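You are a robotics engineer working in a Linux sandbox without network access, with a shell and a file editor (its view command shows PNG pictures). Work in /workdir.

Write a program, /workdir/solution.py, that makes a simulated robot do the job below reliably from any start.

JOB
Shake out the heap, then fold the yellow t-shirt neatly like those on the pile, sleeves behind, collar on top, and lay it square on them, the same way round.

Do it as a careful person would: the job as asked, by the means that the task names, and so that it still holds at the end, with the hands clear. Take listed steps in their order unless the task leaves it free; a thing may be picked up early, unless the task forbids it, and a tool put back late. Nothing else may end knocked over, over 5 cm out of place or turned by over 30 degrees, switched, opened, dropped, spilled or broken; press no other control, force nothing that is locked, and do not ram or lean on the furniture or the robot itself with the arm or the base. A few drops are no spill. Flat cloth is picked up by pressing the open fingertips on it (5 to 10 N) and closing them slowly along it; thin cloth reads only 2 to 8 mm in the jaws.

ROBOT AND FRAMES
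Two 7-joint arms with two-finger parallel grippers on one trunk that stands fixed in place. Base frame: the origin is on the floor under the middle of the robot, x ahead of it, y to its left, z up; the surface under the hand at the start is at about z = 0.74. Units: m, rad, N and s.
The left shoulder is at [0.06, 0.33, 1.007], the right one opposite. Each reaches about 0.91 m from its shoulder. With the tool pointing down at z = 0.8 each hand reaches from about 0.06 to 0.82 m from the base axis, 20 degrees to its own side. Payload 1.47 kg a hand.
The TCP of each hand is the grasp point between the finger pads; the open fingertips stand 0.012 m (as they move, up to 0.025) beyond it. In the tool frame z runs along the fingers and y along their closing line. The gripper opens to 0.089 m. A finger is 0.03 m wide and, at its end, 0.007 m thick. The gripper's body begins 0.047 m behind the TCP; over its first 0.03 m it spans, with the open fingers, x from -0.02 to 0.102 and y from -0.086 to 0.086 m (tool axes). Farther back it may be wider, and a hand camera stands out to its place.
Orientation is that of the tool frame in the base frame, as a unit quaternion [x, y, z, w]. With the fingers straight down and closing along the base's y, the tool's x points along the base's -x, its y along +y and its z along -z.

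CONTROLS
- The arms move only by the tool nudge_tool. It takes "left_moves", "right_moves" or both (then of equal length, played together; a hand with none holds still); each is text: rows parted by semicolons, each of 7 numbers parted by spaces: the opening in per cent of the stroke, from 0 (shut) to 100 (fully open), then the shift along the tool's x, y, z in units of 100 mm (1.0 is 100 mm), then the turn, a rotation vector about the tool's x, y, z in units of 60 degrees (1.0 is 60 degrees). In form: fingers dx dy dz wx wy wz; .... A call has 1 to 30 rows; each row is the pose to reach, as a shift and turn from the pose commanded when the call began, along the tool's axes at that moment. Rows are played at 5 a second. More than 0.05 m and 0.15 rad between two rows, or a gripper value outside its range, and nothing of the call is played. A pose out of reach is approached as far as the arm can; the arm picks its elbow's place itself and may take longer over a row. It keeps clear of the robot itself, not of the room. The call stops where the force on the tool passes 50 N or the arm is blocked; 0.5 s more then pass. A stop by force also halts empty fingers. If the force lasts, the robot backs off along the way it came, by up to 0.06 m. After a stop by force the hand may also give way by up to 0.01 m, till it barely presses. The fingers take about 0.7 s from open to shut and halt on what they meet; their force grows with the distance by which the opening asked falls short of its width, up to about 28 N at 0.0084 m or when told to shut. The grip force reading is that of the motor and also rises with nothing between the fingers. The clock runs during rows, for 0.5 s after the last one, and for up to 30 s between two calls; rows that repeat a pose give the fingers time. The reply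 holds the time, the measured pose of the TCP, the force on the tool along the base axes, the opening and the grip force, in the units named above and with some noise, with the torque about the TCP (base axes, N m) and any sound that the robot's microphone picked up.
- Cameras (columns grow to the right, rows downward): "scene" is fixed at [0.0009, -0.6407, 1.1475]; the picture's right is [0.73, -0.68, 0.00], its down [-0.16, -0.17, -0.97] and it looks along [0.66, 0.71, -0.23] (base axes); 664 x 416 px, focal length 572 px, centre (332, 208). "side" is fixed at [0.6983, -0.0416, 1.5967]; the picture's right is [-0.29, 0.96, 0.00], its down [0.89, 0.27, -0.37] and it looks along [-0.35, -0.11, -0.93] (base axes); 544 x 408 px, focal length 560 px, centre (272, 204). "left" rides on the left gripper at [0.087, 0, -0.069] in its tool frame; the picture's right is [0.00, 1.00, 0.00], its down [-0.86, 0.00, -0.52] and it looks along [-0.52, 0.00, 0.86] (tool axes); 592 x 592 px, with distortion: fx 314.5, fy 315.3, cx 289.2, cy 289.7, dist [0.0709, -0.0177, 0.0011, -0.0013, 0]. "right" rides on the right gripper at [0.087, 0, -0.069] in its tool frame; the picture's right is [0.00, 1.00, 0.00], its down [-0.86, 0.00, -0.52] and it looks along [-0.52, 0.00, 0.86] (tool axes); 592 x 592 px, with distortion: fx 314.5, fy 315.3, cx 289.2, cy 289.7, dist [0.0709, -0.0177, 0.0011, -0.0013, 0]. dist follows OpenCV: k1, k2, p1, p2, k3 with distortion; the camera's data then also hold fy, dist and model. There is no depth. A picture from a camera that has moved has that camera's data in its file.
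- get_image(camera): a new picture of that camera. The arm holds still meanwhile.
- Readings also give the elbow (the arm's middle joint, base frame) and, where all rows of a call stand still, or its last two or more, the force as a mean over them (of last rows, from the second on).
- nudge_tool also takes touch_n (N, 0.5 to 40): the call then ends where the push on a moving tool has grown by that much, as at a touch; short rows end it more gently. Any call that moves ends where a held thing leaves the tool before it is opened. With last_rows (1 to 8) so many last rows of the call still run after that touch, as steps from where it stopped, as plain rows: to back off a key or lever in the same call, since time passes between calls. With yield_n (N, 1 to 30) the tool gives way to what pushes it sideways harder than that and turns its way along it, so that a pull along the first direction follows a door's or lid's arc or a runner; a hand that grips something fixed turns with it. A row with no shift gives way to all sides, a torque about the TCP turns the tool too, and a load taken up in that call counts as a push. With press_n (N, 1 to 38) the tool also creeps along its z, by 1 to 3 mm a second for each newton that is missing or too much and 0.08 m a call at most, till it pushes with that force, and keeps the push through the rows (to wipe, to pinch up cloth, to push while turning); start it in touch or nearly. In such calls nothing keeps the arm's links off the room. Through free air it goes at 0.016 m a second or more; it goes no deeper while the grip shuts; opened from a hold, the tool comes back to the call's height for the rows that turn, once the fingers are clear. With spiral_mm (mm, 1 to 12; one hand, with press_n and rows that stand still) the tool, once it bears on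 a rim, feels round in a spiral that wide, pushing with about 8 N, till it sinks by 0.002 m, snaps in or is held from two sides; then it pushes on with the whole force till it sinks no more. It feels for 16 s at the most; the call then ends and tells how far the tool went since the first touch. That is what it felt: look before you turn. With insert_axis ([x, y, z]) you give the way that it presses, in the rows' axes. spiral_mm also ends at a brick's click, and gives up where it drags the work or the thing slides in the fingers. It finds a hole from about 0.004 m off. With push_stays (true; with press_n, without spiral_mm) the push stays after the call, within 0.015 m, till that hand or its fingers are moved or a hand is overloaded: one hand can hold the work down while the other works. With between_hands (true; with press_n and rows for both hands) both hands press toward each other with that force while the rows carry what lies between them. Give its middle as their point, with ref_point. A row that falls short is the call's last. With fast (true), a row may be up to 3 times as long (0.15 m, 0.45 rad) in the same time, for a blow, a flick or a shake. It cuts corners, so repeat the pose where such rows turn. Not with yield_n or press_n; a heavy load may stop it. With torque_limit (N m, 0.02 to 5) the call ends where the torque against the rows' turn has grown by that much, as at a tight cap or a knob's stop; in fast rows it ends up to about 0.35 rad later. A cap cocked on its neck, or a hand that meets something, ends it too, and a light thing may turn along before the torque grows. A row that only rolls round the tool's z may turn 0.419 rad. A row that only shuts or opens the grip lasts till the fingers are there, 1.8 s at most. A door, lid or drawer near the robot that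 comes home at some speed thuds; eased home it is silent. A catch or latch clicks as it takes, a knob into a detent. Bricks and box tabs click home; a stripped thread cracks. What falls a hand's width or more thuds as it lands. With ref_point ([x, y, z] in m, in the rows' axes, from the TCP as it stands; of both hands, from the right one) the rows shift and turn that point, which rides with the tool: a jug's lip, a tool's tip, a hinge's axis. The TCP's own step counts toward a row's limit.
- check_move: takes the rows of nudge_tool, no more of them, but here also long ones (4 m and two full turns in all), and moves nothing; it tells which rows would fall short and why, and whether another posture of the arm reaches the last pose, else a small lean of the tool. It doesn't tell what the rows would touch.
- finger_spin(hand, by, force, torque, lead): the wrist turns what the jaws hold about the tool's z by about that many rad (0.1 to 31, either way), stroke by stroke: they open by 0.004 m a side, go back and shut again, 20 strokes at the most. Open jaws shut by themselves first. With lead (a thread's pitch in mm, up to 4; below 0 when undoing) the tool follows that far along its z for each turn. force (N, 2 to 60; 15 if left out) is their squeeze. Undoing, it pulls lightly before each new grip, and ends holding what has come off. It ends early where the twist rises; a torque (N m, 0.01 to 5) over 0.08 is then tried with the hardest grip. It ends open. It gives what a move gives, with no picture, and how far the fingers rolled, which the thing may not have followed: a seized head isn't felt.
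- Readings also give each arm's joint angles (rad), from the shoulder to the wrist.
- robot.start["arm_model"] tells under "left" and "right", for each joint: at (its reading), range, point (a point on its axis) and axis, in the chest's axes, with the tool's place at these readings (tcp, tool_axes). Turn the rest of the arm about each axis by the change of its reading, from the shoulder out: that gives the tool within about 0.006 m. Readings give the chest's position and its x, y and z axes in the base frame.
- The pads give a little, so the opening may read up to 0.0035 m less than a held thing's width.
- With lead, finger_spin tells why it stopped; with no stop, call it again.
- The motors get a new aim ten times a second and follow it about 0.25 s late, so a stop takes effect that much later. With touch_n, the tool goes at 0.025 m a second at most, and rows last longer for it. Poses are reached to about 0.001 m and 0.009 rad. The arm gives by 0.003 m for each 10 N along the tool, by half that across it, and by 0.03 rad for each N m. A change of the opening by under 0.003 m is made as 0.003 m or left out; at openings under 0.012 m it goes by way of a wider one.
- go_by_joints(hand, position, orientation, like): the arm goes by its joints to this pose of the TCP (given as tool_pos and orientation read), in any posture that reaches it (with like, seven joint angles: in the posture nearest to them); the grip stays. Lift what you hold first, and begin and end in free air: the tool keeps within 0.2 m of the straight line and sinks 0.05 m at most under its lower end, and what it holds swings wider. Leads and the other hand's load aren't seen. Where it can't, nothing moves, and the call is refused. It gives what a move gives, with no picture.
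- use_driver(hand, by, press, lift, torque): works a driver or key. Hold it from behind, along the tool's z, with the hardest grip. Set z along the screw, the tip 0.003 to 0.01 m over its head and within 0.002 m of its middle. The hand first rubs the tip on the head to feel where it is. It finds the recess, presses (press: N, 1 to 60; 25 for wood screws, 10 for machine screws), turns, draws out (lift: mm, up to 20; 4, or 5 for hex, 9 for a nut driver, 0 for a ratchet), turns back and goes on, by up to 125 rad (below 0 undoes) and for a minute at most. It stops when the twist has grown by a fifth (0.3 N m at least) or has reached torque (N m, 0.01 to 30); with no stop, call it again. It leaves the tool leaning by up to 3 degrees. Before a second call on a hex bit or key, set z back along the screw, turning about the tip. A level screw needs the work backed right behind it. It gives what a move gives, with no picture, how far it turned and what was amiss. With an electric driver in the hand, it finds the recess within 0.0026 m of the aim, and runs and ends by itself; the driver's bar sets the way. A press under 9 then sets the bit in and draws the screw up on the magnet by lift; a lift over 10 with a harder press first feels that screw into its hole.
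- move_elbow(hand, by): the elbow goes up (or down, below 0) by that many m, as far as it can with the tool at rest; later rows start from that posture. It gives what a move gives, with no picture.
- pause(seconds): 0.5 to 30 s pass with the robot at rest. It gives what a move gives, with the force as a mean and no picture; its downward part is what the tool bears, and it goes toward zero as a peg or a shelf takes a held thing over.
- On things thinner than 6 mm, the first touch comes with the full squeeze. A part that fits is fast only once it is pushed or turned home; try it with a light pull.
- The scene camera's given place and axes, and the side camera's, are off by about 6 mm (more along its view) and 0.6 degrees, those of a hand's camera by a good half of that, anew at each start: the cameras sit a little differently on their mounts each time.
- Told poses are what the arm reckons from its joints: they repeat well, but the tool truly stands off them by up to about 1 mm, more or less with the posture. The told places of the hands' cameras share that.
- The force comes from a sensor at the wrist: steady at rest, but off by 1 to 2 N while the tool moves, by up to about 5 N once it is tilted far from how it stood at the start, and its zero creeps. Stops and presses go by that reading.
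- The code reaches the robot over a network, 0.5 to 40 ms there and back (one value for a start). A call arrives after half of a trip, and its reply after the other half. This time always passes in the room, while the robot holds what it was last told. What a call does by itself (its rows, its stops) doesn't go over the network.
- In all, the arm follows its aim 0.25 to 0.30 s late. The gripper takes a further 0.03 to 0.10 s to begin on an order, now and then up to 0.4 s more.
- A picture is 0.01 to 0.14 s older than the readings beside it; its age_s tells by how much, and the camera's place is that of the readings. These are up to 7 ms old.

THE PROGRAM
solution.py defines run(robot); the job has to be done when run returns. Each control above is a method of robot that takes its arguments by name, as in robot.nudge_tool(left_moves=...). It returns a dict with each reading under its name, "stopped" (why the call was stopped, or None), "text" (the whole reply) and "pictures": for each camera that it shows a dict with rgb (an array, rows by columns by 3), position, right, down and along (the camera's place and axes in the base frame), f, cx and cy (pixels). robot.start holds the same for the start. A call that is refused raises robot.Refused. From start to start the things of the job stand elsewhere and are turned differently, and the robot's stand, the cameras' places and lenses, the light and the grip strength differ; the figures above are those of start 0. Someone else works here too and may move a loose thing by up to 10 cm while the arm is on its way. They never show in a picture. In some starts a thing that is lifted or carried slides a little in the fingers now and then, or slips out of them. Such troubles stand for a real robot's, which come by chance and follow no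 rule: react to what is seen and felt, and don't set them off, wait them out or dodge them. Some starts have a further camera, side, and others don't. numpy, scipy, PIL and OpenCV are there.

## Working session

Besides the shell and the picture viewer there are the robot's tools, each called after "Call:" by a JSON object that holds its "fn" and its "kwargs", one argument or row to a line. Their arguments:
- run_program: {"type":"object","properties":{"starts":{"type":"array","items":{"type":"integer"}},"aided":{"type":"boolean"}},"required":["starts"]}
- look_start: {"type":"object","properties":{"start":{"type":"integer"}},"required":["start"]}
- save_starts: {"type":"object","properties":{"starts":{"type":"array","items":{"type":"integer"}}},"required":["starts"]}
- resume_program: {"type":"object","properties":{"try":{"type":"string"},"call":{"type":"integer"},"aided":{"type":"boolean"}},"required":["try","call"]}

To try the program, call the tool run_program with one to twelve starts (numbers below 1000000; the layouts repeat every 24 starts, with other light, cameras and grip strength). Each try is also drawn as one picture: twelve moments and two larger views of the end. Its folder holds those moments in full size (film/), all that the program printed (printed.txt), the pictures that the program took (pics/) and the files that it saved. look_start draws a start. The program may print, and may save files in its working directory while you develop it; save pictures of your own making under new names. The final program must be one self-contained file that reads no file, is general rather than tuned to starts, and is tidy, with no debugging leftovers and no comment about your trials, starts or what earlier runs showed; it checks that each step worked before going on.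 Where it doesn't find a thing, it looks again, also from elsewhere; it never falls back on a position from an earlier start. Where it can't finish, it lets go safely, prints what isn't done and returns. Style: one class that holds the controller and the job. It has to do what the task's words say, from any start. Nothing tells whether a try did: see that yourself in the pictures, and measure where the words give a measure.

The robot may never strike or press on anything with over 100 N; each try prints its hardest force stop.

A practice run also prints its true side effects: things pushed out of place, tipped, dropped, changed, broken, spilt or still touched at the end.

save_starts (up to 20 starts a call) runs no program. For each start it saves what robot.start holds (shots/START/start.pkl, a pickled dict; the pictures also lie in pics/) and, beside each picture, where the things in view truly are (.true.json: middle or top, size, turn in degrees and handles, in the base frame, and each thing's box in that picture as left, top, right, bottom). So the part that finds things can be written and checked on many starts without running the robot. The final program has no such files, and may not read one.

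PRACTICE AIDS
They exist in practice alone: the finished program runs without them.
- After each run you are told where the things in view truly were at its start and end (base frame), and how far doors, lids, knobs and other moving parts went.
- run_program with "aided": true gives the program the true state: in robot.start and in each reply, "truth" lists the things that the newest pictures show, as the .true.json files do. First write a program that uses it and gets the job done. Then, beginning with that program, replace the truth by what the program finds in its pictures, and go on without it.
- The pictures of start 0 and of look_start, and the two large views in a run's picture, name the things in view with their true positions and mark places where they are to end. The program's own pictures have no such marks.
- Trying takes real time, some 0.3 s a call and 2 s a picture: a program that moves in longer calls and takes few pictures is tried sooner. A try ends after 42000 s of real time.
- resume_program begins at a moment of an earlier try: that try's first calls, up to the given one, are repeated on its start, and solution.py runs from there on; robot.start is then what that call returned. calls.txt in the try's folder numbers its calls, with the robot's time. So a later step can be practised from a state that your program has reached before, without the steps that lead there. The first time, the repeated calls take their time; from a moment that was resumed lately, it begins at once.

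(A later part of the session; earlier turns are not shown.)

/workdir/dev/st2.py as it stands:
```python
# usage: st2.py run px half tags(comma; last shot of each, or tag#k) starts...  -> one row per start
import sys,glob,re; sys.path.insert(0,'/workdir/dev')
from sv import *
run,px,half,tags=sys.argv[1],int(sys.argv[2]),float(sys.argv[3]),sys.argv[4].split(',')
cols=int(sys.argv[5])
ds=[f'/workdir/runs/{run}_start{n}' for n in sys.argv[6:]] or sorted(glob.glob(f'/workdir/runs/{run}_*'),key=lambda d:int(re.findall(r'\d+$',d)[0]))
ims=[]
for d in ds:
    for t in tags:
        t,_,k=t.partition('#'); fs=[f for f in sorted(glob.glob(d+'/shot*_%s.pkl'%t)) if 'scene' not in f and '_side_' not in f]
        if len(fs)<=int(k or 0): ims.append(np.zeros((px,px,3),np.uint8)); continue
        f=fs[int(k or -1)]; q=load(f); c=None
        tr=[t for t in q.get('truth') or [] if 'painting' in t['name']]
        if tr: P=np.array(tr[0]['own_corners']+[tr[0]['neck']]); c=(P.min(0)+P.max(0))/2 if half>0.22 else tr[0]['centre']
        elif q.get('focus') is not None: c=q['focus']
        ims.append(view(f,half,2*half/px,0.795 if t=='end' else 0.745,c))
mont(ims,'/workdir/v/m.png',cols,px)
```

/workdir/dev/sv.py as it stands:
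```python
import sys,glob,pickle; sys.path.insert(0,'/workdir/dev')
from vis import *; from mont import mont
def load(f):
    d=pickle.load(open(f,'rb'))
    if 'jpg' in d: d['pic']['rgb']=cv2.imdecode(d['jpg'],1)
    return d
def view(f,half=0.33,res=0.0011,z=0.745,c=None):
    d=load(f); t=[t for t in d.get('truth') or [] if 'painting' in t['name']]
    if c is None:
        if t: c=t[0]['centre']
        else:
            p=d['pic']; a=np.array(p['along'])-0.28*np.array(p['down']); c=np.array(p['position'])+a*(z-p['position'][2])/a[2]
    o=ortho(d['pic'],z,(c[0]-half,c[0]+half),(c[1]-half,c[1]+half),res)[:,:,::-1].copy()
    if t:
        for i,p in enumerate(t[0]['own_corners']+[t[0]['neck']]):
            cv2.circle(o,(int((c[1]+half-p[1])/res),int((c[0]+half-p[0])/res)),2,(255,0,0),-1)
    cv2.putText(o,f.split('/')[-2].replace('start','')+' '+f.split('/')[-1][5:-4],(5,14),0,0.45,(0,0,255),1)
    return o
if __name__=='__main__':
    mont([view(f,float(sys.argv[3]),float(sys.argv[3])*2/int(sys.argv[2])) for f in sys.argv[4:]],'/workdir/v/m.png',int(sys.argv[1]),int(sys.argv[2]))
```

View /workdir/v/m.png

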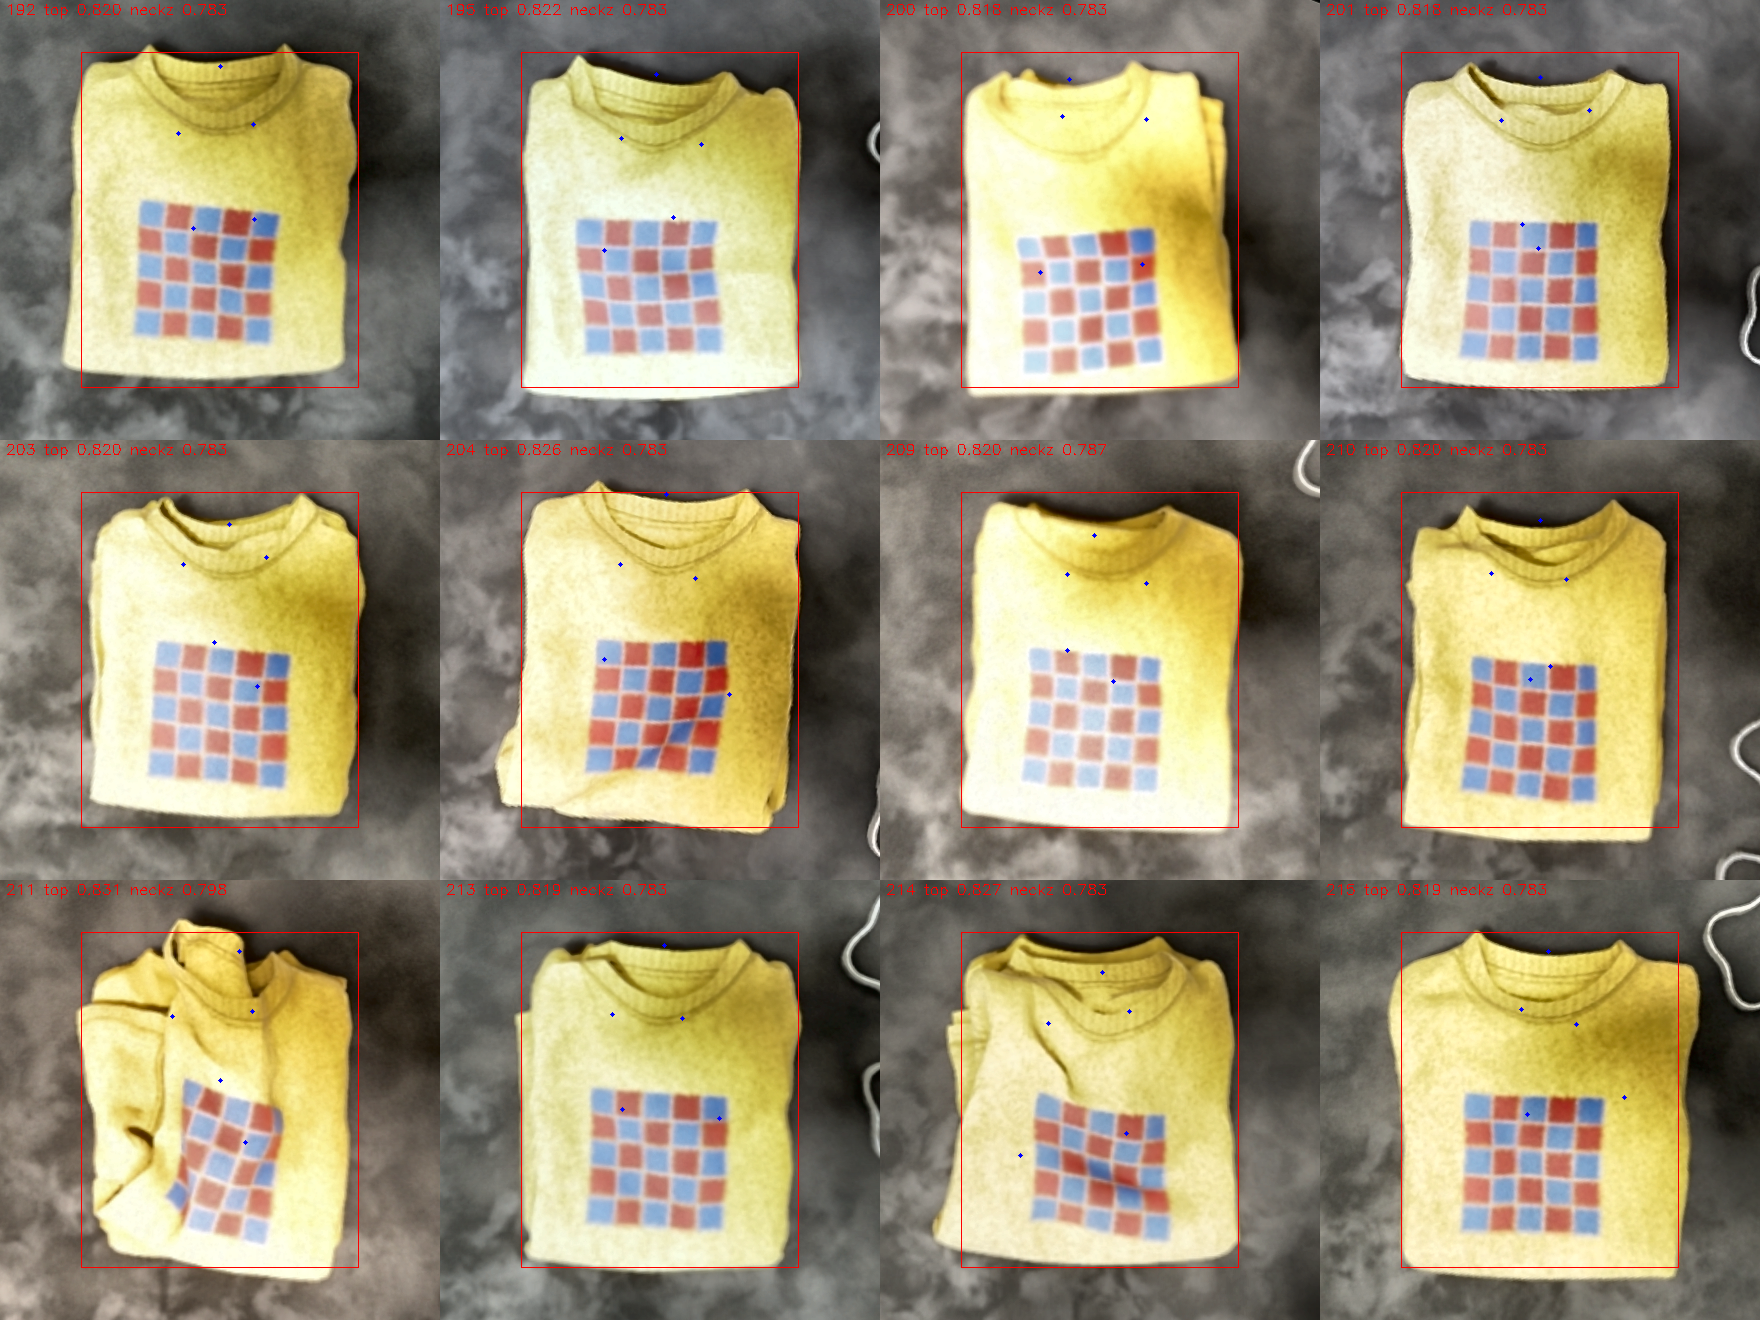

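```bash
cd /workdir; for n in 192 209; do echo == $n; grep -n -B3 -A2 ">> stopped" runs/024_start$n/log.txt | grep -B3 -A2 ">> stopped.*\(passed\|limit\|blocked\| N\)" | cut -c1-260 | head -14; done; for n in 192 200 201 209 211 213 215; do echo -n "$n: "; grep "print: \(corners\|hem\|This\|Not\|FORCED\|square\|lay\b\)" runs/024_start$n/log.txt | sed -e 's/ *print: //' -e 's/hem name.* \(True\|False\)/HEM \1/' -e 's/lay name.*) /lay /' -e 's/corners [0-9]* /c/' -e 's/True/+/;s/False/-/' | cut -c1-50 | tr '\n' ';'; echo; done
```

```text
== 192
240-[215 399.2|5340]   . nudge 5 {'fast': True} L[0.575 -0.108 0.894] F[0.4, 0.8, -0.2] g0.0532/0 q(0.7 0.8 -0.0 1.1 0.0 1.3 1.0) R[0.573 -0.227 0.971] F[-0.9, -1.9, 0.7] g0.0532/0 q(-0.2 0.2 0.4 1.8 -0.1 1.2 0.3)
241-[215 399.2|5340]   >> right hand out of reach, approached as far as the arm can: row 4 (row 4: the arm would meet the other arm; short by 0.061 m and 0.07 rad)
242-[215 399.2|5340]   >> stops so far: 1, the hardest at 131 N
243:[215 399.2|5340]   >> stopped in row 5 (right hand): the force on the tool passed its limit at 131 N (the readings are from after the stop) (hand on the other arm); the commanded pose is now the measured one
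244-  print: corners 10 3 False
245-[216 400.7|5343]   . go_by 1 {'hand': 'right', 'like': '[-0.485 0.300 0.000 1.800 0.000 1.100 -0.085]'} R[0.360 -0.488 1.105] F[-0.1, 0.1, 0.3] g0.0536/0 q(-0.5 -0.5 0.0 2.1 0.0 1.5 -0.1)
== 209
309-[274 500.2|6510]   . nudge 6 {'fast': True} L[0.619 -0.043 0.896] F[3.7, 1.1, -0.6] g0.0512/0 q(0.6 0.8 -0.0 1.1 0.0 1.3 0.8) R[0.603 -0.160 0.962] F[-3.8, -1.0, 2.0] g0.0512/0 q(-0.0 0.3 0.4 1.7 -0.2 1.1 0.4)
310-[274 500.2|6510]   >> right hand out of reach, approached as far as the arm can: row 5 (row 5: the arm would meet the other arm; short by 0.065 m and 0.07 rad)
311-[274 500.2|6510]   >> stops so far: 1, the hardest at 110 N
312:[274 500.2|6510]   >> stopped in row 6 (right hand): the force on the tool passed its limit at 110 N (the readings are from after the stop) (hand on the other arm); the commanded pose is now the measured one
313-  print: corners 15 3 False
314-[275 501.9|6514]   . go_by 1 {'hand': 'right', 'like': '[-0.386 0.300 0.000 1.800 0.000 1.100 0.014]'} R[0.360 -0.452 1.105] F[-0.2, 0.6, 1.1] g0.0512/0 q(-0.4 -0.5 0.0 2.1 0.0 1.5 0.0)
192: c0 +;HEM +;lay 0.004439999999999999;square +;FORCED;This round failed: the shirt did not lie square on;c0 +;c0 -;c1 -;c2 -;c3 -;c4 +;c0 +;HEM +;lay 0.010320000000000005;HEM +;c0 +;HEM +;lay 0.004759999999999999;square +;
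200: c0 -;c1 +;c0 +;c0 +;HEM +;lay 0.004160000000000001;This round failed: the shoulders would not be take;c0 +;c0 +;c0 +;c0 +;c0 +;HEM +;lay 0.0032000000000000006;square +;FORCED;This round failed: the shirt did not lie square on;Not done: dev limit.;
201: c0 +;FORCED slip;This round failed: the shirt slipped out of the fi;c0 +;c0 +;c0 +;HEM +;lay 0.008679999999999995;square +;
209: c0 +;HEM +;lay 0.00604;square +;FORCED;This round failed: the shirt did not lie square on;c0 +;c0 -;c1 -;c2 -;c3 -;c4 +;c0 -;c1 -;c2 -;c3 -;c4 +;c0 +;c0 +;HEM +;This round failed: the shirt would not lie flat.;Not done: dev limit.;
211: FORCED slip;This round failed: the shirt slipped out of the fi;c0 +;c0 +;HEM +;lay 0.00544;square +;
213: c0 +;HEM +;lay 0.005959999999999998;square +;FORCED;This round failed: the shirt did not lie square on;c0 +;c0 +;c0 +;HEM +;c0 +;HEM +;lay 0.00228;square +;
215: c0 +;FORCED slip;This round failed: the shirt slipped out of the fi;c0 +;c0 +;c0 +;HEM +;c0 +;HEM +;lay 0.0036399999999999965;square +;
```

```bash
cd /workdir/dev; python3 p5.py 024 | cut -c1-210; for n in 211 214; do sed -n '/print: shoulders/,/pic left half/p' ../runs/024_start$n/log.txt | grep -v "go_by\|fast" | cut -c1-250; done; sed -n '/print: shoulders/,/This round/p' ../runs/024_start200/log.txt | grep -v "go_by\|fast\|nudge [345] " | cut -c1-250 | head -40; python3 st2.py 024 440 0.27 'side,moved,half,turned' 4 211 214 204
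```

```text
192 len 0.437 neck 0.426 +0.002 -> -0.059 -0.003  hem +0.010 +0.005 -> -0.006 +0.003 | slide -0.003 |  L  [0.405 0.050] lean -0.27 turn 0.45  0.71   R  [0.400 -0.051] lean 0.39 turn -0.45  0.75 
195 len 0.439 neck 0.429 -0.010 -> -0.056 -0.010  hem +0.016 -0.001 -> +0.004 -0.000 | slide -0.001 |  L  [0.397 0.058] lean -0.12 turn 0.45  0.67   R  [0.403 -0.053] lean 0.38 turn -0.30  0.77 inward
200 len 0.432 neck 0.417 -0.010 -> +0.058 +0.242  hem +0.009 -0.018 -> +0.090 +0.226 | slide +0.008 |  L  [0.392 0.055] lean -0.10 turn 0.00  0.61   R  [0.394 -0.057] lean 0.73 turn 1.50  0.97   left 1  [0.389 
201 len 0.444 neck 0.431 -0.001 -> -0.047 +0.005  hem +0.010 +0.001 -> -0.011 +0.003 | slide +0.003 |  L  [0.407 0.055] lean -0.27 turn 0.45  0.70   R  [0.408 -0.050] lean 0.39 turn -0.45  0.76 
203 len 0.441 neck 0.427 -0.005 -> -0.051 +0.001  hem +0.014 -0.004 -> -0.013 -0.002 | slide +0.003 |  L  [0.401 0.058] lean -0.13 turn 0.30  0.67   R  [0.403 -0.050] lean 0.50 turn -0.30  0.77 inward
204 len 0.444 neck 0.429 -0.003 -> -0.062 -0.002  hem +0.013 -0.004 -> -0.000 -0.004 | slide +0.000 |  L  [0.411 0.050] lean -0.38 turn 0.60  0.76   R  [0.403 -0.061] lean 0.22 turn -0.30  0.70 
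209 len 0.437 neck 0.423 -0.004 -> -0.047 -0.015  hem +0.017 -0.001 -> -0.000 -0.000 | slide -0.011 |  L  [0.400 0.051] lean -0.21 turn 0.45  0.70   R  [0.398 -0.050] lean 0.45 turn -0.45  0.76 
210 len 0.432 neck 0.421 -0.006 -> -0.062 +0.003  hem +0.008 -0.010 -> -0.011 -0.006 | slide +0.005 |  L  [0.397 0.052] lean -0.16 turn 0.30  0.68   R  [0.393 -0.052] lean 0.44 turn -0.30  0.76 inward
211 len 0.434 neck 0.423 -0.015 -> -0.045 -0.016  hem +0.015 -0.009 -> -0.013 -0.002 | slide -0.007 |  L  [0.396 0.050] lean -0.26 turn 0.60  0.71   R  [0.394 -0.051] lean 0.43 turn -0.75  0.79 
213 len 0.441 neck 0.429 -0.004 -> -0.054 -0.006  hem +0.014 -0.004 -> -0.003 -0.003 | slide -0.003 |  L  [0.403 0.054] lean -0.27 turn 0.45  0.70   R  [0.404 -0.051] lean 0.46 turn -0.30  0.76 
214 len 0.442 neck 0.428 -0.002 -> -0.052 +0.004  hem +0.016 +0.000 -> -0.011 +0.005 | slide +0.001 |  L  [0.406 0.059] lean -0.24 turn 0.45  0.70   R  [0.406 -0.050] lean 0.34 turn -0.30  0.73 
215 len 0.448 neck 0.434 +0.004 -> -0.046 +0.000  hem +0.010 +0.000 -> -0.002 +0.001 | slide -0.004 |  L  [0.415 0.050] lean -0.29 turn 0.60  0.73   R  [0.411 -0.054] lean 0.41 turn -0.60  0.76 
  print: shoulders namespace(origin=array([0.35604453, 0.1357253 ]), up=array([ 0.99872642, -0.05045333]), half=np.float64(0.08650000000000001), length=np.float64(0.43400000000000005))
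  print: sgrip left 0 spot [0.396 0.050] lean -0.26 turn 0.60 dist 0.71 
  print: sgrip right 0 spot [0.394 -0.051] lean 0.43 turn -0.75 dist 0.79 
[179 339.0|4360]   . nudge 3  L[0.772 0.188 0.784] F[0.3, 0.4, -0.5] g0.0548/0 q(0.0 1.1 0.2 0.9 0.1 1.0 2.2) R[0.756 0.034 0.786] F[-0.5, -0.6, 0.5] g0.0548/0 q(0.3 1.1 0.2 1.0 0.1 0.7 -0.4)
[180 340.4|4378]   . nudge 4 {'press_n': 7} L[0.774 0.185 0.772] F[0.3, 0.4, -0.4] g0.0548/0 q(0.0 1.1 0.2 0.9 0.1 1.0 2.2) R[0.759 0.038 0.775] F[0.1, -0.2, 0.6] g0.0548/0 q(0.3 1.2 0.2 0.9 0.1 0.7 -0.4)
[181 341.8|4398]   . nudge 4 {'press_n': 7} L[0.776 0.184 0.767] F[-1.0, 2.8, 5.1] g0.0556/1 q(0.0 1.1 0.2 0.9 0.1 1.0 2.2) R[0.763 0.042 0.768] F[-1.8, -2.1, 4.7] g0.0552/1 q(0.3 1.2 0.2 0.8 0.1 0.7 -0.4)
[182 344.7|4449]   . nudge 12 {'press_n': 7} L[0.756 0.171 0.770] F[2.3, 1.6, 6.3] g0.0040/8 q(0.0 1.0 0.2 1.1 0.1 0.9 2.2) R[0.748 0.060 0.771] F[0.8, -2.2, 6.3] g0.0040/28 q(0.4 1.2 0.2 0.9 0.1 0.6 -0.4)
[183 352.2|4595]   . nudge 30  L[0.456 0.182 0.861] F[0.3, 0.2, -0.7] g0.0040/7 q(0.0 -0.0 0.3 2.4 0.2 0.8 1.7) R[0.450 0.077 0.861] F[-0.1, 0.0, -0.2] g0.0036/28 q(1.1 0.4 -0.3 1.9 0.3 0.8 2.2)
[184 353.9|4634]   . nudge 6  L[0.320 0.189 0.780] F[0.4, -0.1, 0.3] g0.0040/8 q(0.1 -0.2 0.4 2.9 0.4 0.4 1.7) R[0.316 0.084 0.780] F[0.1, 0.3, 0.7] g0.0036/28 q(1.2 0.3 -0.2 2.2 0.3 0.5 2.3)
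[185 355.5|4665]   . nudge 4  L[0.294 0.190 0.830] F[0.4, 0.1, -0.7] g0.0280/0 q(0.1 -0.5 0.4 2.9 0.5 0.7 1.7) R[0.292 0.084 0.830] F[-0.7, -0.4, 0.1] g0.0284/0 q(1.3 0.2 -0.2 2.3 0.2 0.6 2.4)
[190 363.6|4691]   pic left half [0.347 0.112 0.750 0.339 0.156 0.754 0.422 0.163 0.751 0.383 0.148 0.762] [0.310 0.122 0.778] 0.24 0.79 [0.332 0.043 0.481 0.057 0.511 0.216 0.304 0.199]
  print: shoulders namespace(origin=array([0.31738416, 0.07800482]), up=array([ 0.99635628, -0.08528866]), half=np.float64(0.093), length=np.float64(0.442))
  print: sgrip left 0 spot [0.406 0.059] lean -0.24 turn 0.45 dist 0.70 
  print: sgrip right 0 spot [0.406 -0.050] lean 0.34 turn -0.30 dist 0.73 
[111 209.8|2655]   . nudge 3  L[0.750 0.120 0.785] F[-0.3, 0.2, -0.1] g0.0548/0 q(0.2 1.1 0.1 0.9 0.2 1.1 2.1) R[0.740 -0.029 0.784] F[0.2, 0.1, 0.6] g0.0548/0 q(0.3 1.1 0.1 0.9 0.2 1.0 2.2)
[112 211.1|2679]   . nudge 4 {'press_n': 7} L[0.750 0.117 0.773] F[-0.3, 0.3, 0.2] g0.0548/0 q(0.2 1.1 0.1 0.9 0.2 1.1 2.1) R[0.740 -0.025 0.772] F[0.4, -0.1, 0.8] g0.0548/0 q(0.3 1.2 0.1 0.9 0.2 1.0 2.2)
[113 212.5|2704]   . nudge 4 {'press_n': 7} L[0.752 0.116 0.767] F[-0.9, 2.5, 5.7] g0.0557/1 q(0.2 1.1 0.1 0.9 0.2 1.1 2.1) R[0.742 -0.022 0.768] F[-0.9, -2.2, 5.8] g0.0557/1 q(0.3 1.2 0.1 0.8 0.2 1.0 2.2)
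[114 215.5|2782]   . nudge 12 {'press_n': 7} L[0.730 0.106 0.771] F[1.3, 0.6, 5.7] g0.0035/10 q(0.2 1.0 0.1 1.1 0.2 1.0 2.1) R[0.721 -0.012 0.771] F[1.8, -0.6, 6.8] g0.0035/8 q(0.3 1.1 0.1 1.0 0.2 0.9 2.2)
[115 221.2|2949]   . nudge 22  L[0.281 0.144 0.780] F[0.1, -0.2, 1.0] g0.0035/10 q(0.4 -0.2 0.3 2.9 0.4 0.4 1.8) R[0.272 0.029 0.780] F[0.6, 0.2, 1.4] g0.0035/6 q(0.8 0.2 0.2 2.5 0.0 0.4 2.5)
[116 223.1|3001]   . nudge 4  L[0.256 0.147 0.830] F[-0.1, 0.4, 0.1] g0.0288/0 q(0.4 -0.5 0.3 3.0 0.4 0.7 1.9) R[0.247 0.031 0.831] F[0.0, -0.1, 0.6] g0.0284/0 q(0.8 -0.0 0.3 2.5 0.1 0.6 2.5)
[121 230.6|3020]   pic left half [0.312 0.061 0.755 0.302 0.107 0.750 0.385 0.104 0.753 0.395 0.020 0.767] [0.266 0.086 0.742] 0.28 0.785 [0.263 0.017 0.467 -0.027 0.481 0.170 0.271 0.162]
  print: shoulders namespace(origin=array([0.35467878, 0.21547836]), up=array([0.83328187, 0.55284838]), half=np.float64(0.087), length=np.float64(0.43200000000000005))
  print: sgrip left 0 spot [0.392 0.055] lean -0.10 turn 0.00 dist 0.61 
  print: sgrip right 0 spot [0.394 -0.057] lean 0.73 turn 1.50 dist 0.97 
  print: sgrip left 1 spot [0.389 0.051] lean -0.10 turn 0.00 dist 0.61 
  print: sgrip right 1 spot [0.388 -0.053] lean 0.73 turn 1.50 dist 0.96 
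  print: sgrip left 2 spot [0.386 0.050] lean -0.10 turn 0.00 dist 0.61 
  print: sgrip right 2 spot [0.381 -0.050] lean 0.73 turn 1.50 dist 0.96 
[201 386.9|4813]   pic left side [0.382 0.186 0.751 0.361 0.225 0.753 0.660 0.345 0.761 0.587 0.445 0.753] [0.708 0.438 0.742] 0.49 0.778 [0.310 0.271 0.418 0.137 0.744 0.368 0.653 0.507]
  print: shoulders namespace(origin=array([0.35418926, 0.21440898]), up=array([0.83163709, 0.5553195 ]), half=np.float64(0.0875), length=np.float64(0.43300000000000005))
  print: sgrip left 0 spot [0.393 0.057] lean -0.10 turn 0.00 dist 0.61 
  print: sgrip right 0 spot [0.395 -0.057] lean 0.73 turn 1.50 dist 0.97 
  print: sgrip left 1 spot [0.390 0.053] lean -0.10 turn 0.00 dist 0.61 
  print: sgrip right 1 spot [0.388 -0.053] lean 0.73 turn 1.50 dist 0.96 
  print: sgrip left 2 spot [0.386 0.050] lean -0.10 turn 0.00 dist 0.60 
  print: sgrip right 2 spot [0.382 -0.050] lean 0.73 turn 1.50 dist 0.96 
[203 388.4|4816]   pic left side [0.382 0.186 0.751 0.361 0.225 0.753 0.660 0.345 0.761 0.587 0.445 0.753] [0.708 0.438 0.742] 0.49 0.778 [0.310 0.271 0.418 0.137 0.744 0.368 0.653 0.507]
  print: This round failed: the shoulders would not be taken.
  print: shoulders namespace(origin=array([0.32452872, 0.45150768]), up=array([ 0.92102444, -0.38950478]), half=np.float64(0.0885), length=np.float64(0.43400000000000005))
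  print: sgrip left 0 spot [0.392 0.051] lean -0.10 turn 0.00 dist 0.65 
  print: sgrip right 0 spot [0.389 -0.054] lean 0.69 turn -0.15 dist 0.84 inward
[390 776.1|9775]   . nudge 12 {'press_n': 7} L[0.710 0.346 0.770] F[0.5, -0.2, 7.6] g0.0035/28 q(-0.0 1.0 -0.0 1.1 0.1 1.2 1.1) R[0.662 0.244 0.770] F[1.6, -1.2, 6.6] g0.0041/28 q(0.5 1.3 0.4 0.9 0.0 0.4 -0.5)
[391 780.5|9880]   . nudge 19  L[0.314 0.514 0.781] F[2.8, 3.5, -0.3] g0.0035/28 q(-0.4 -0.1 -0.3 2.7 0.1 0.6 0.5) R[0.269 0.406 0.782] F[-1.3, -5.1, 2.9] g0.0035/28 q(1.2 1.1 0.1 1.0 -0.2 0.7 0.2)
[397 789.2|9926]   pic left half [0.297 0.438 0.750 0.313 0.469 0.752 0.399 0.429 0.745 0.376 0.376 0.750] [0.269 0.449 0.742] 0.25 0.781 [0.237 0.401 0.422 0.302 0.497 0.458 0.302 0.525]
  print: packet namespace(origin=array([0.46775141, 0.37610926]), up=array([-0.90324678,  0.42912149]), half=np.float64(0.09), length=np.float64(0.22100000000000003))
[406 804.8|10204]   . nudge 21 {'press_n': 3.5} L[0.417 0.375 0.763] F[0.0, 0.0, 3.3] g0.0891/1 q(0.7 0.1 -0.8 2.6 0.3 0.4 1.7)
[412 813.2|10270]   pic left turned [0.491 0.345 0.751 0.472 0.314 0.752 0.390 0.365 0.745 0.416 0.419 0.750] [0.519 0.340 0.742] 0.26 0.776 [0.293 0.345 0.486 0.262 0.553 0.384 0.376 0.496]
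  print: packet namespace(origin=array([0.32796879, 0.42895764]), up=array([ 0.85855185, -0.51272676]), half=np.float64(0.0905), length=np.float64(0.226))
[416 818.8|10281]   pic right pile [0.491 0.345 0.751 0.472 0.314 0.752 0.390 0.365 0.745 0.416 0.419 0.750] [0.519 0.340 0.742] 0.26 0.776 [0.293 0.345 0.486 0.262 0.553 0.384 0.376 0.496] [0.538 0.064 0.771 -69.000] [0.546 0.073 0.750 -72.000]
  print: sides (namespace(origin=array([0.32796879, 0.42895764]), up=array([ 0.85855185, -0.51272676]), half=np.float64(0.0905), length=np.float64(0.226)), np.float64(0.12882), 0)
[423 831.9|10412]   . nudge 13 {'press_n': 7} L[0.468 0.412 0.771] F[1.4, 3.6, 6.9] g0.0084/13 q(-0.5 0.4 0.2 2.2 0.2 0.9 -1.0) R[0.410 0.314 0.769] F[-1.0, -2.5, 5.1] g0.0076/16 q(0.8 1.0 0.3 1.4 -0.5 0.5 1.9)
  print: shift 0.0
[424 834.3|10465]   . nudge 9  L[0.413 0.457 0.960] F[-0.3, -0.1, -0.9] g0.0076/11 q(-0.8 -0.1 0.2 2.2 0.4 1.3 -1.2) R[0.343 0.339 0.960] F[0.5, 0.0, -0.1] g0.0073/15 q(1.1 0.7 0.2 1.2 -0.5 1.0 2.0)
[425 837.4|10547]   . nudge 12  L[0.434 0.099 0.951] F[0.1, -0.9, -0.7] g0.0076/10 q(-0.5 -0.6 1.0 2.5 1.0 0.8 0.2) R[0.485 -0.027 0.950] F[-0.3, 0.1, 0.0] g0.0073/15 q(0.1 0.0 0.4 2.1 0.5 0.8 -0.2)
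[426 837.4|10548]   pic scene hang [0.511 0.084 0.910 0.529 0.025 0.924 0.448 -0.001 0.891 0.411 0.059 0.895] [0.535 0.086 0.917] 0.21 0.955 [0.349 0.085 0.408 -0.079 0.571 0.004 0.501 0.149]
[427 839.9|10626]   . nudge 10  L[0.520 0.133 0.826] F[-0.2, -0.9, 0.0] g0.0076/10 q(-1.7 -0.3 2.2 2.4 1.2 0.4 -0.2) R[0.570 0.006 0.823] F[-0.5, 0.1, 0.6] g0.0073/14 q(0.2 0.5 0.3 1.9 0.4 0.5 -0.2)
[432 848.1|10673]   pic right end [0.595 0.113 0.789 0.613 0.059 0.794 0.520 0.026 0.787 0.490 0.089 0.790] [0.620 0.118 0.783] 0.26 0.818 [0.403 0.103 0.478 -0.058 0.659 0.042 0.596 0.177] [0.538 0.064 0.771 -69.000] [0.546 0.073 0.750 -72.000]
  print: square True
[433 848.1|10674]   pic scene end [0.595 0.113 0.789 0.613 0.059 0.794 0.520 0.026 0.787 0.490 0.089 0.790] [0.620 0.118 0.783] 0.26 0.818 [0.403 0.103 0.478 -0.058 0.659 0.042 0.596 0.177] [0.538 0.064 0.771 -69.000] [0.546 0.073 0.750 -72.000]
  print: FORCED
[436 853.7|10685]   . nudge 2  R[0.508 0.054 0.842] F[0.1, -0.4, 0.4] g0.0443/0 q(0.7 0.5 0.1 1.7 -0.0 0.9 -1.2)
```

```bash
cd /workdir && wc -l src/*.py && cat src/head.py src/motion.py
```

```text
   65 src/head.py
  642 src/job.py
  158 src/motion.py
  219 src/see.py
    4 src/tail.py
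 1088 total
"""Shake out a t-shirt, fold it like those on the pile and lay it square on them."""
import itertools
from types import SimpleNamespace

import cv2
import numpy as np
from scipy.spatial.transform import Rotation

HANDS = ('left', 'right')
SIDE = {'left': 1.0, 'right': -1.0}
SHOULDER = {'left': np.array([0.06, 0.33, 1.007]), 'right': np.array([0.06, -0.33, 1.007])}
UP = np.array([0.0, 0.0, 1.0])
TABLE = 0.74
TIP = 0.0245            # from the TCP to the ends of the nearly shut fingers
WRIST = 0.272           # from the fingertips back to the wrist
WRIST_OFFSET = 0.076    # the wrist joint stands this far beside the tool's axis
ARM = 0.635             # the greatest distance from shoulder to wrist that is used
ROLL = 2.5              # the greatest turn of the hand from its camera facing away from the shoulder
STROKE = 0.00089        # the gap for each per cent of opening
SPAN = 0.068            # from the middle of the strip to each hand that takes a shoulder, at most
ENDS = np.array([0.21, 0.79])   # dragged at one of these shares of its length, the strip turns about the other
OVERLAP = 0.074         # the shoulders are carried this far beyond the hem, as the fold's bend takes up cloth
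LOFT = 0.012            # the pile is this much longer and wider than its top
CATCH = 0.04            # how much of the packet's side each hand gathers
SHARE = 0.56            # where the packet is held, as a share of its length from the fold
PITCH = 0.3             # how far the hands tip the carried packet toward its fold
BACK = 0.0
HOVER = 0.87
QUICK = 0.6
CELL = 0.002            # plan views: the size of a cell and the corner of cell (0, 0)
ORIGIN = np.array([0.0, -1.0])
GRID = (560, 1000)
FAR_EDGE = 1.0
# Where the hands' cameras look over the table from: x, y to each side, and a shift of both.
OUTLOOKS = ((0.53, 0.24, 0.0), (0.6, 0.22, -0.12), (0.5, 0.24, 0.14), (0.44, 0.36, 0.0))
# The path of a fold: the share of the way and the height as a share of its length.
ARC = ((0.08, 0.08), (0.28, 0.23), (0.5, 0.28), (0.75, 0.19), (0.93, 0.05), (1.0, 0.0))
# The path that lays the hanging shirt out: the place along the working area and the height.
LAY = ((0.51, 1.2), (0.42, 1.14), (0.28, 0.98), (0.12, 0.81), (0.05, 0.765), (0.024, 0.752))
# The part of a hand's picture that the open gripper leaves free, in shares of width and height.
WINDOW = [(0.003, 0.003), (0.997, 0.003), (0.997, 0.74), (0.76, 0.545), (0.65, 0.545), (0.65, 0.85),
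          (0.33, 0.85), (0.33, 0.545), (0.22, 0.545), (0.003, 0.74)]


class ShirtFolder:
    """Controller and job.

    A hand's pose is an array [x, y, z, yaw, lean x, lean y, opening]: the place of the
    fingertips, the bearing (rad) of the side that carries the camera, the way and the angle
    by which the fingers lean from straight down, and the opening in per cent.
    """

    def __init__(self, robot):
        self.robot = robot
        self.reading = robot.start
        self.near_edge, self.left_edge = 0.0, 1.0
        self.pile, self.pile_top = None, TABLE + 0.042
        self.area = SimpleNamespace(origin=np.array([0.3, 0.0]), up=np.array([1.0, 0.0]))
        self.view = self.mask = self.facing = self.splay = None
        self.camera_error = dict.fromkeys(HANDS, 0j)
        self.aim = {}
        for hand in HANDS:
            gap = self.reading[hand + '_finger_gap']
            self.aim[hand] = self.measured(hand, 0.0 if gap < 0.012 else min(100.0, gap / 0.00088))

    # ---- geometry ----

    @staticmethod
    def heading(angle):
        return np.array([np.cos(angle), np.sin(angle)])

    @staticmethod
    def bearing(vector):
        return float(np.arctan2(vector[1], vector[0]))

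    @staticmethod
    def unit(vector):
        return np.asarray(vector, float) / max(np.linalg.norm(vector), 1e-9)

    @staticmethod
    def across(vector):
        """The vector turned a quarter to the left."""
        return np.array([-vector[1], vector[0]])

    @staticmethod
    def wrap(angle):
        return (angle + np.pi) % (2 * np.pi) - np.pi

    @staticmethod
    def attitude(pose):
        return (Rotation.from_rotvec([pose[5], -pose[4], 0.0]) * Rotation.from_rotvec(UP * pose[3])
                * Rotation.from_quat([1, 0, 0, 0]))

    def outward(self, hand, place):
        return self.unit(np.asarray(place[:2]) - SHOULDER[hand][:2])

    @staticmethod
    def stretch(hand, poses):
        """The distance from shoulder to wrist at a pose, or at each of several."""
        angle = np.linalg.norm(poses[..., 4:6], axis=-1, keepdims=True)
        fingers = np.concatenate([np.sinc(angle / np.pi) * poses[..., 4:6], -np.cos(angle)], -1)
        span = poses[..., :3] - WRIST * fingers - SHOULDER[hand]
        along = (span * fingers).sum(-1)
        return np.hypot(along, np.linalg.norm(span - along[..., None] * fingers, axis=-1) - WRIST_OFFSET)

    def within_reach(self, hand, pose):
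        """The pose, leaning outward as the arm needs it to get there, and drawn in where that won't do."""
        if self.stretch(hand, pose) <= ARM:
            return pose
        out = self.outward(hand, pose)
        for _ in range(6):
            poses = pose + np.outer(np.arange(0, 1.5, 0.005), np.r_[0, 0, 0, 0, out, 0])
            stretch = self.stretch(hand, poses)
            enough = np.argmax(np.r_[(stretch[:-1] <= ARM) | (np.diff(stretch) > -0.0002), True])
            if stretch[enough] <= ARM + 0.0005:
                break
            pose = pose - np.r_[(stretch[enough] - ARM) * out, 0, 0, 0, 0, 0]
        return poses[enough]

    def pose(self, hand, place, z, yaw=None, lean=(0.0, 0.0), opening=None):
        """A pose, with its yaw kept to what the last joint can take."""
        out = self.bearing(self.outward(hand, place))
        yaw = out + np.clip((self.aim[hand][3] if yaw is None else yaw) - out, -ROLL, ROLL)
        if opening is None:
            opening = self.aim[hand][6]
        return np.array([place[0], place[1], z, yaw, lean[0], lean[1], opening], float)

    def measured(self, hand, opening):
        turn = Rotation.from_quat(self.reading[hand + '_orientation'])
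        fingers = turn.apply(UP)
        tip = np.array(self.reading[hand + '_tool_pos']) + TIP * fingers
        lean = self.unit(fingers[:2]) * np.arccos(np.clip(-fingers[2], -1, 1))
        camera = (Rotation.from_rotvec([-lean[1], lean[0], 0.0]) * turn).apply([1, 0, 0])
        rough = self.bearing(self.outward(hand, tip)) + SIDE[hand] * self.reading[hand + '_joint angles'][6]
        return np.r_[tip, rough + self.wrap(self.bearing(camera) - rough), lean, opening]

    # ---- motion ----

    def play(self, rows, **options):
        """Play a list of poses for each hand; False where the robot did not get through."""
        count = len(next(iter(rows.values())))
        done = 0
        while done < count:
            turns = [max(abs(poses[i][3] - self.aim[hand][3]) for hand, poses in rows.items())
                     for i in range(done, min(done + 30, count))]
            end = done + max(1, len(list(itertools.takewhile(lambda turn: turn < 2.8, turns))))
            moves = {hand + '_moves': self.spell(hand, poses[done:end]) for hand, poses in rows.items()}
            self.reading = self.robot.nudge_tool(**moves, **options)
            cut = bool(self.reading['stopped']) or 'short by' in self.reading['text']
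            for hand, poses in rows.items():
                seen = self.measured(hand, poses[end - 1][6])
                settled = np.linalg.norm(seen[:3] - poses[end - 1][:3]) < 0.0025
                self.aim[hand] = seen if cut or settled or 'press_n' in options else poses[end - 1].copy()
            if cut:
                return False
            done = end
        return True

    def spell(self, hand, poses):
        """Poses as rows of nudge_tool."""
        start = self.attitude(self.aim[hand])
        origin = self.aim[hand][:3] - start.apply(UP * TIP)
        rows = []
        for pose in poses:
            turn = self.attitude(pose)
            shift = start.inv().apply(pose[:3] - turn.apply(UP * TIP) - origin) / 0.1
            twist = (start.inv() * turn).as_rotvec() / (np.pi / 3)
            rows.append(' '.join(f'{value:.4f}' for value in (np.clip(pose[6], 0, 100), *shift, *twist)))
        return '; '.join(rows)

    def move(self, ways, speed=0.22, dwell=0, **options):
        """Move the hands together through their waypoints, at a speed in m/s."""
        fast = speed > 0.24
        turn_step = 0.4 if fast else 0.135
        ways = {hand: [way] if isinstance(way, np.ndarray) else way for hand, way in ways.items()}
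        last = {hand: self.aim[hand] for hand in ways}
        rows = {hand: [] for hand in ways}
        for index in range(max(len(way) for way in ways.values())):
            goal = {hand: self.within_reach(hand, way[min(index, len(way) - 1)]) for hand, way in ways.items()}
            legs = {hand: np.array([last[hand]] + [self.within_reach(hand, pose) for pose in
                                                   np.linspace(last[hand], goal[hand], 21)[1:]]) for hand in ways}
            steps = np.max([self.step_sizes(leg, speed / 5, turn_step) for leg in legs.values()], axis=0)
            progress = np.r_[0, np.cumsum(steps + 1e-6)]
            marks = np.linspace(0, progress[-1], int(np.ceil(progress[-1])) + 1)[1:]
            for hand, leg in legs.items():
                rows[hand] += list(np.array([np.interp(marks, progress, column) for column in leg.T]).T)
            last = goal
        rows = {hand: poses + poses[-1:] * dwell for hand, poses in rows.items()}
        return self.play(rows, **({'fast': True} if fast else {}), **options)

    @staticmethod
    def step_sizes(poses, shift, turn):
        """The steps between these poses, as shares of what a row may do."""
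        steps = np.diff(poses, axis=0)
        turns = np.linalg.norm(steps[:, 3:6], axis=1) + 0.4 * np.linalg.norm(poses[1:, 4:6], axis=1) * np.minimum(
            np.abs(steps[:, 3]), np.linalg.norm(steps[:, 4:6], axis=1))
        return np.maximum(np.linalg.norm(steps[:, :3], axis=1) / shift, turns / turn)

    def swing(self, hand, pose):
        """Take an arm by its joints through free air to a pose, with its elbow up."""
        pose = self.within_reach(hand, pose)
        turn = self.attitude(pose)
        out = self.bearing(self.outward(hand, pose[:3] - turn.apply(UP * WRIST)))
        like = [-SIDE[hand] * out, 0.3, 0.0, 1.8, 0.0, 1.1, SIDE[hand] * (pose[3] - out)]
        try:
            self.reading = self.robot.go_by_joints(hand=hand, position=(pose[:3] - turn.apply(UP * TIP)).tolist(),
                                                   orientation=turn.as_quat().tolist(), like=[float(angle) for angle in like])
        except self.robot.Refused:
            return
        self.aim[hand] = self.measured(hand, self.aim[hand][6])

    def shifted(self, hand, shift=(0.0, 0.0, 0.0), opening=None):
        pose = self.aim[hand].copy()
        pose[:3] += shift
        if opening is not None:
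            pose[6] = opening
        return pose

    def viewpoint(self, hand, place, height, lean, yaw=0.0):
        """The pose that has the hand's camera over a place, with the fingers out of the way."""
        pose = self.pose(hand, place, height, yaw, lean * self.heading(yaw), 100.0)
        pose[:3] -= self.attitude(pose).apply([0.087, 0.0, -0.069 - TIP])
        return pose
```

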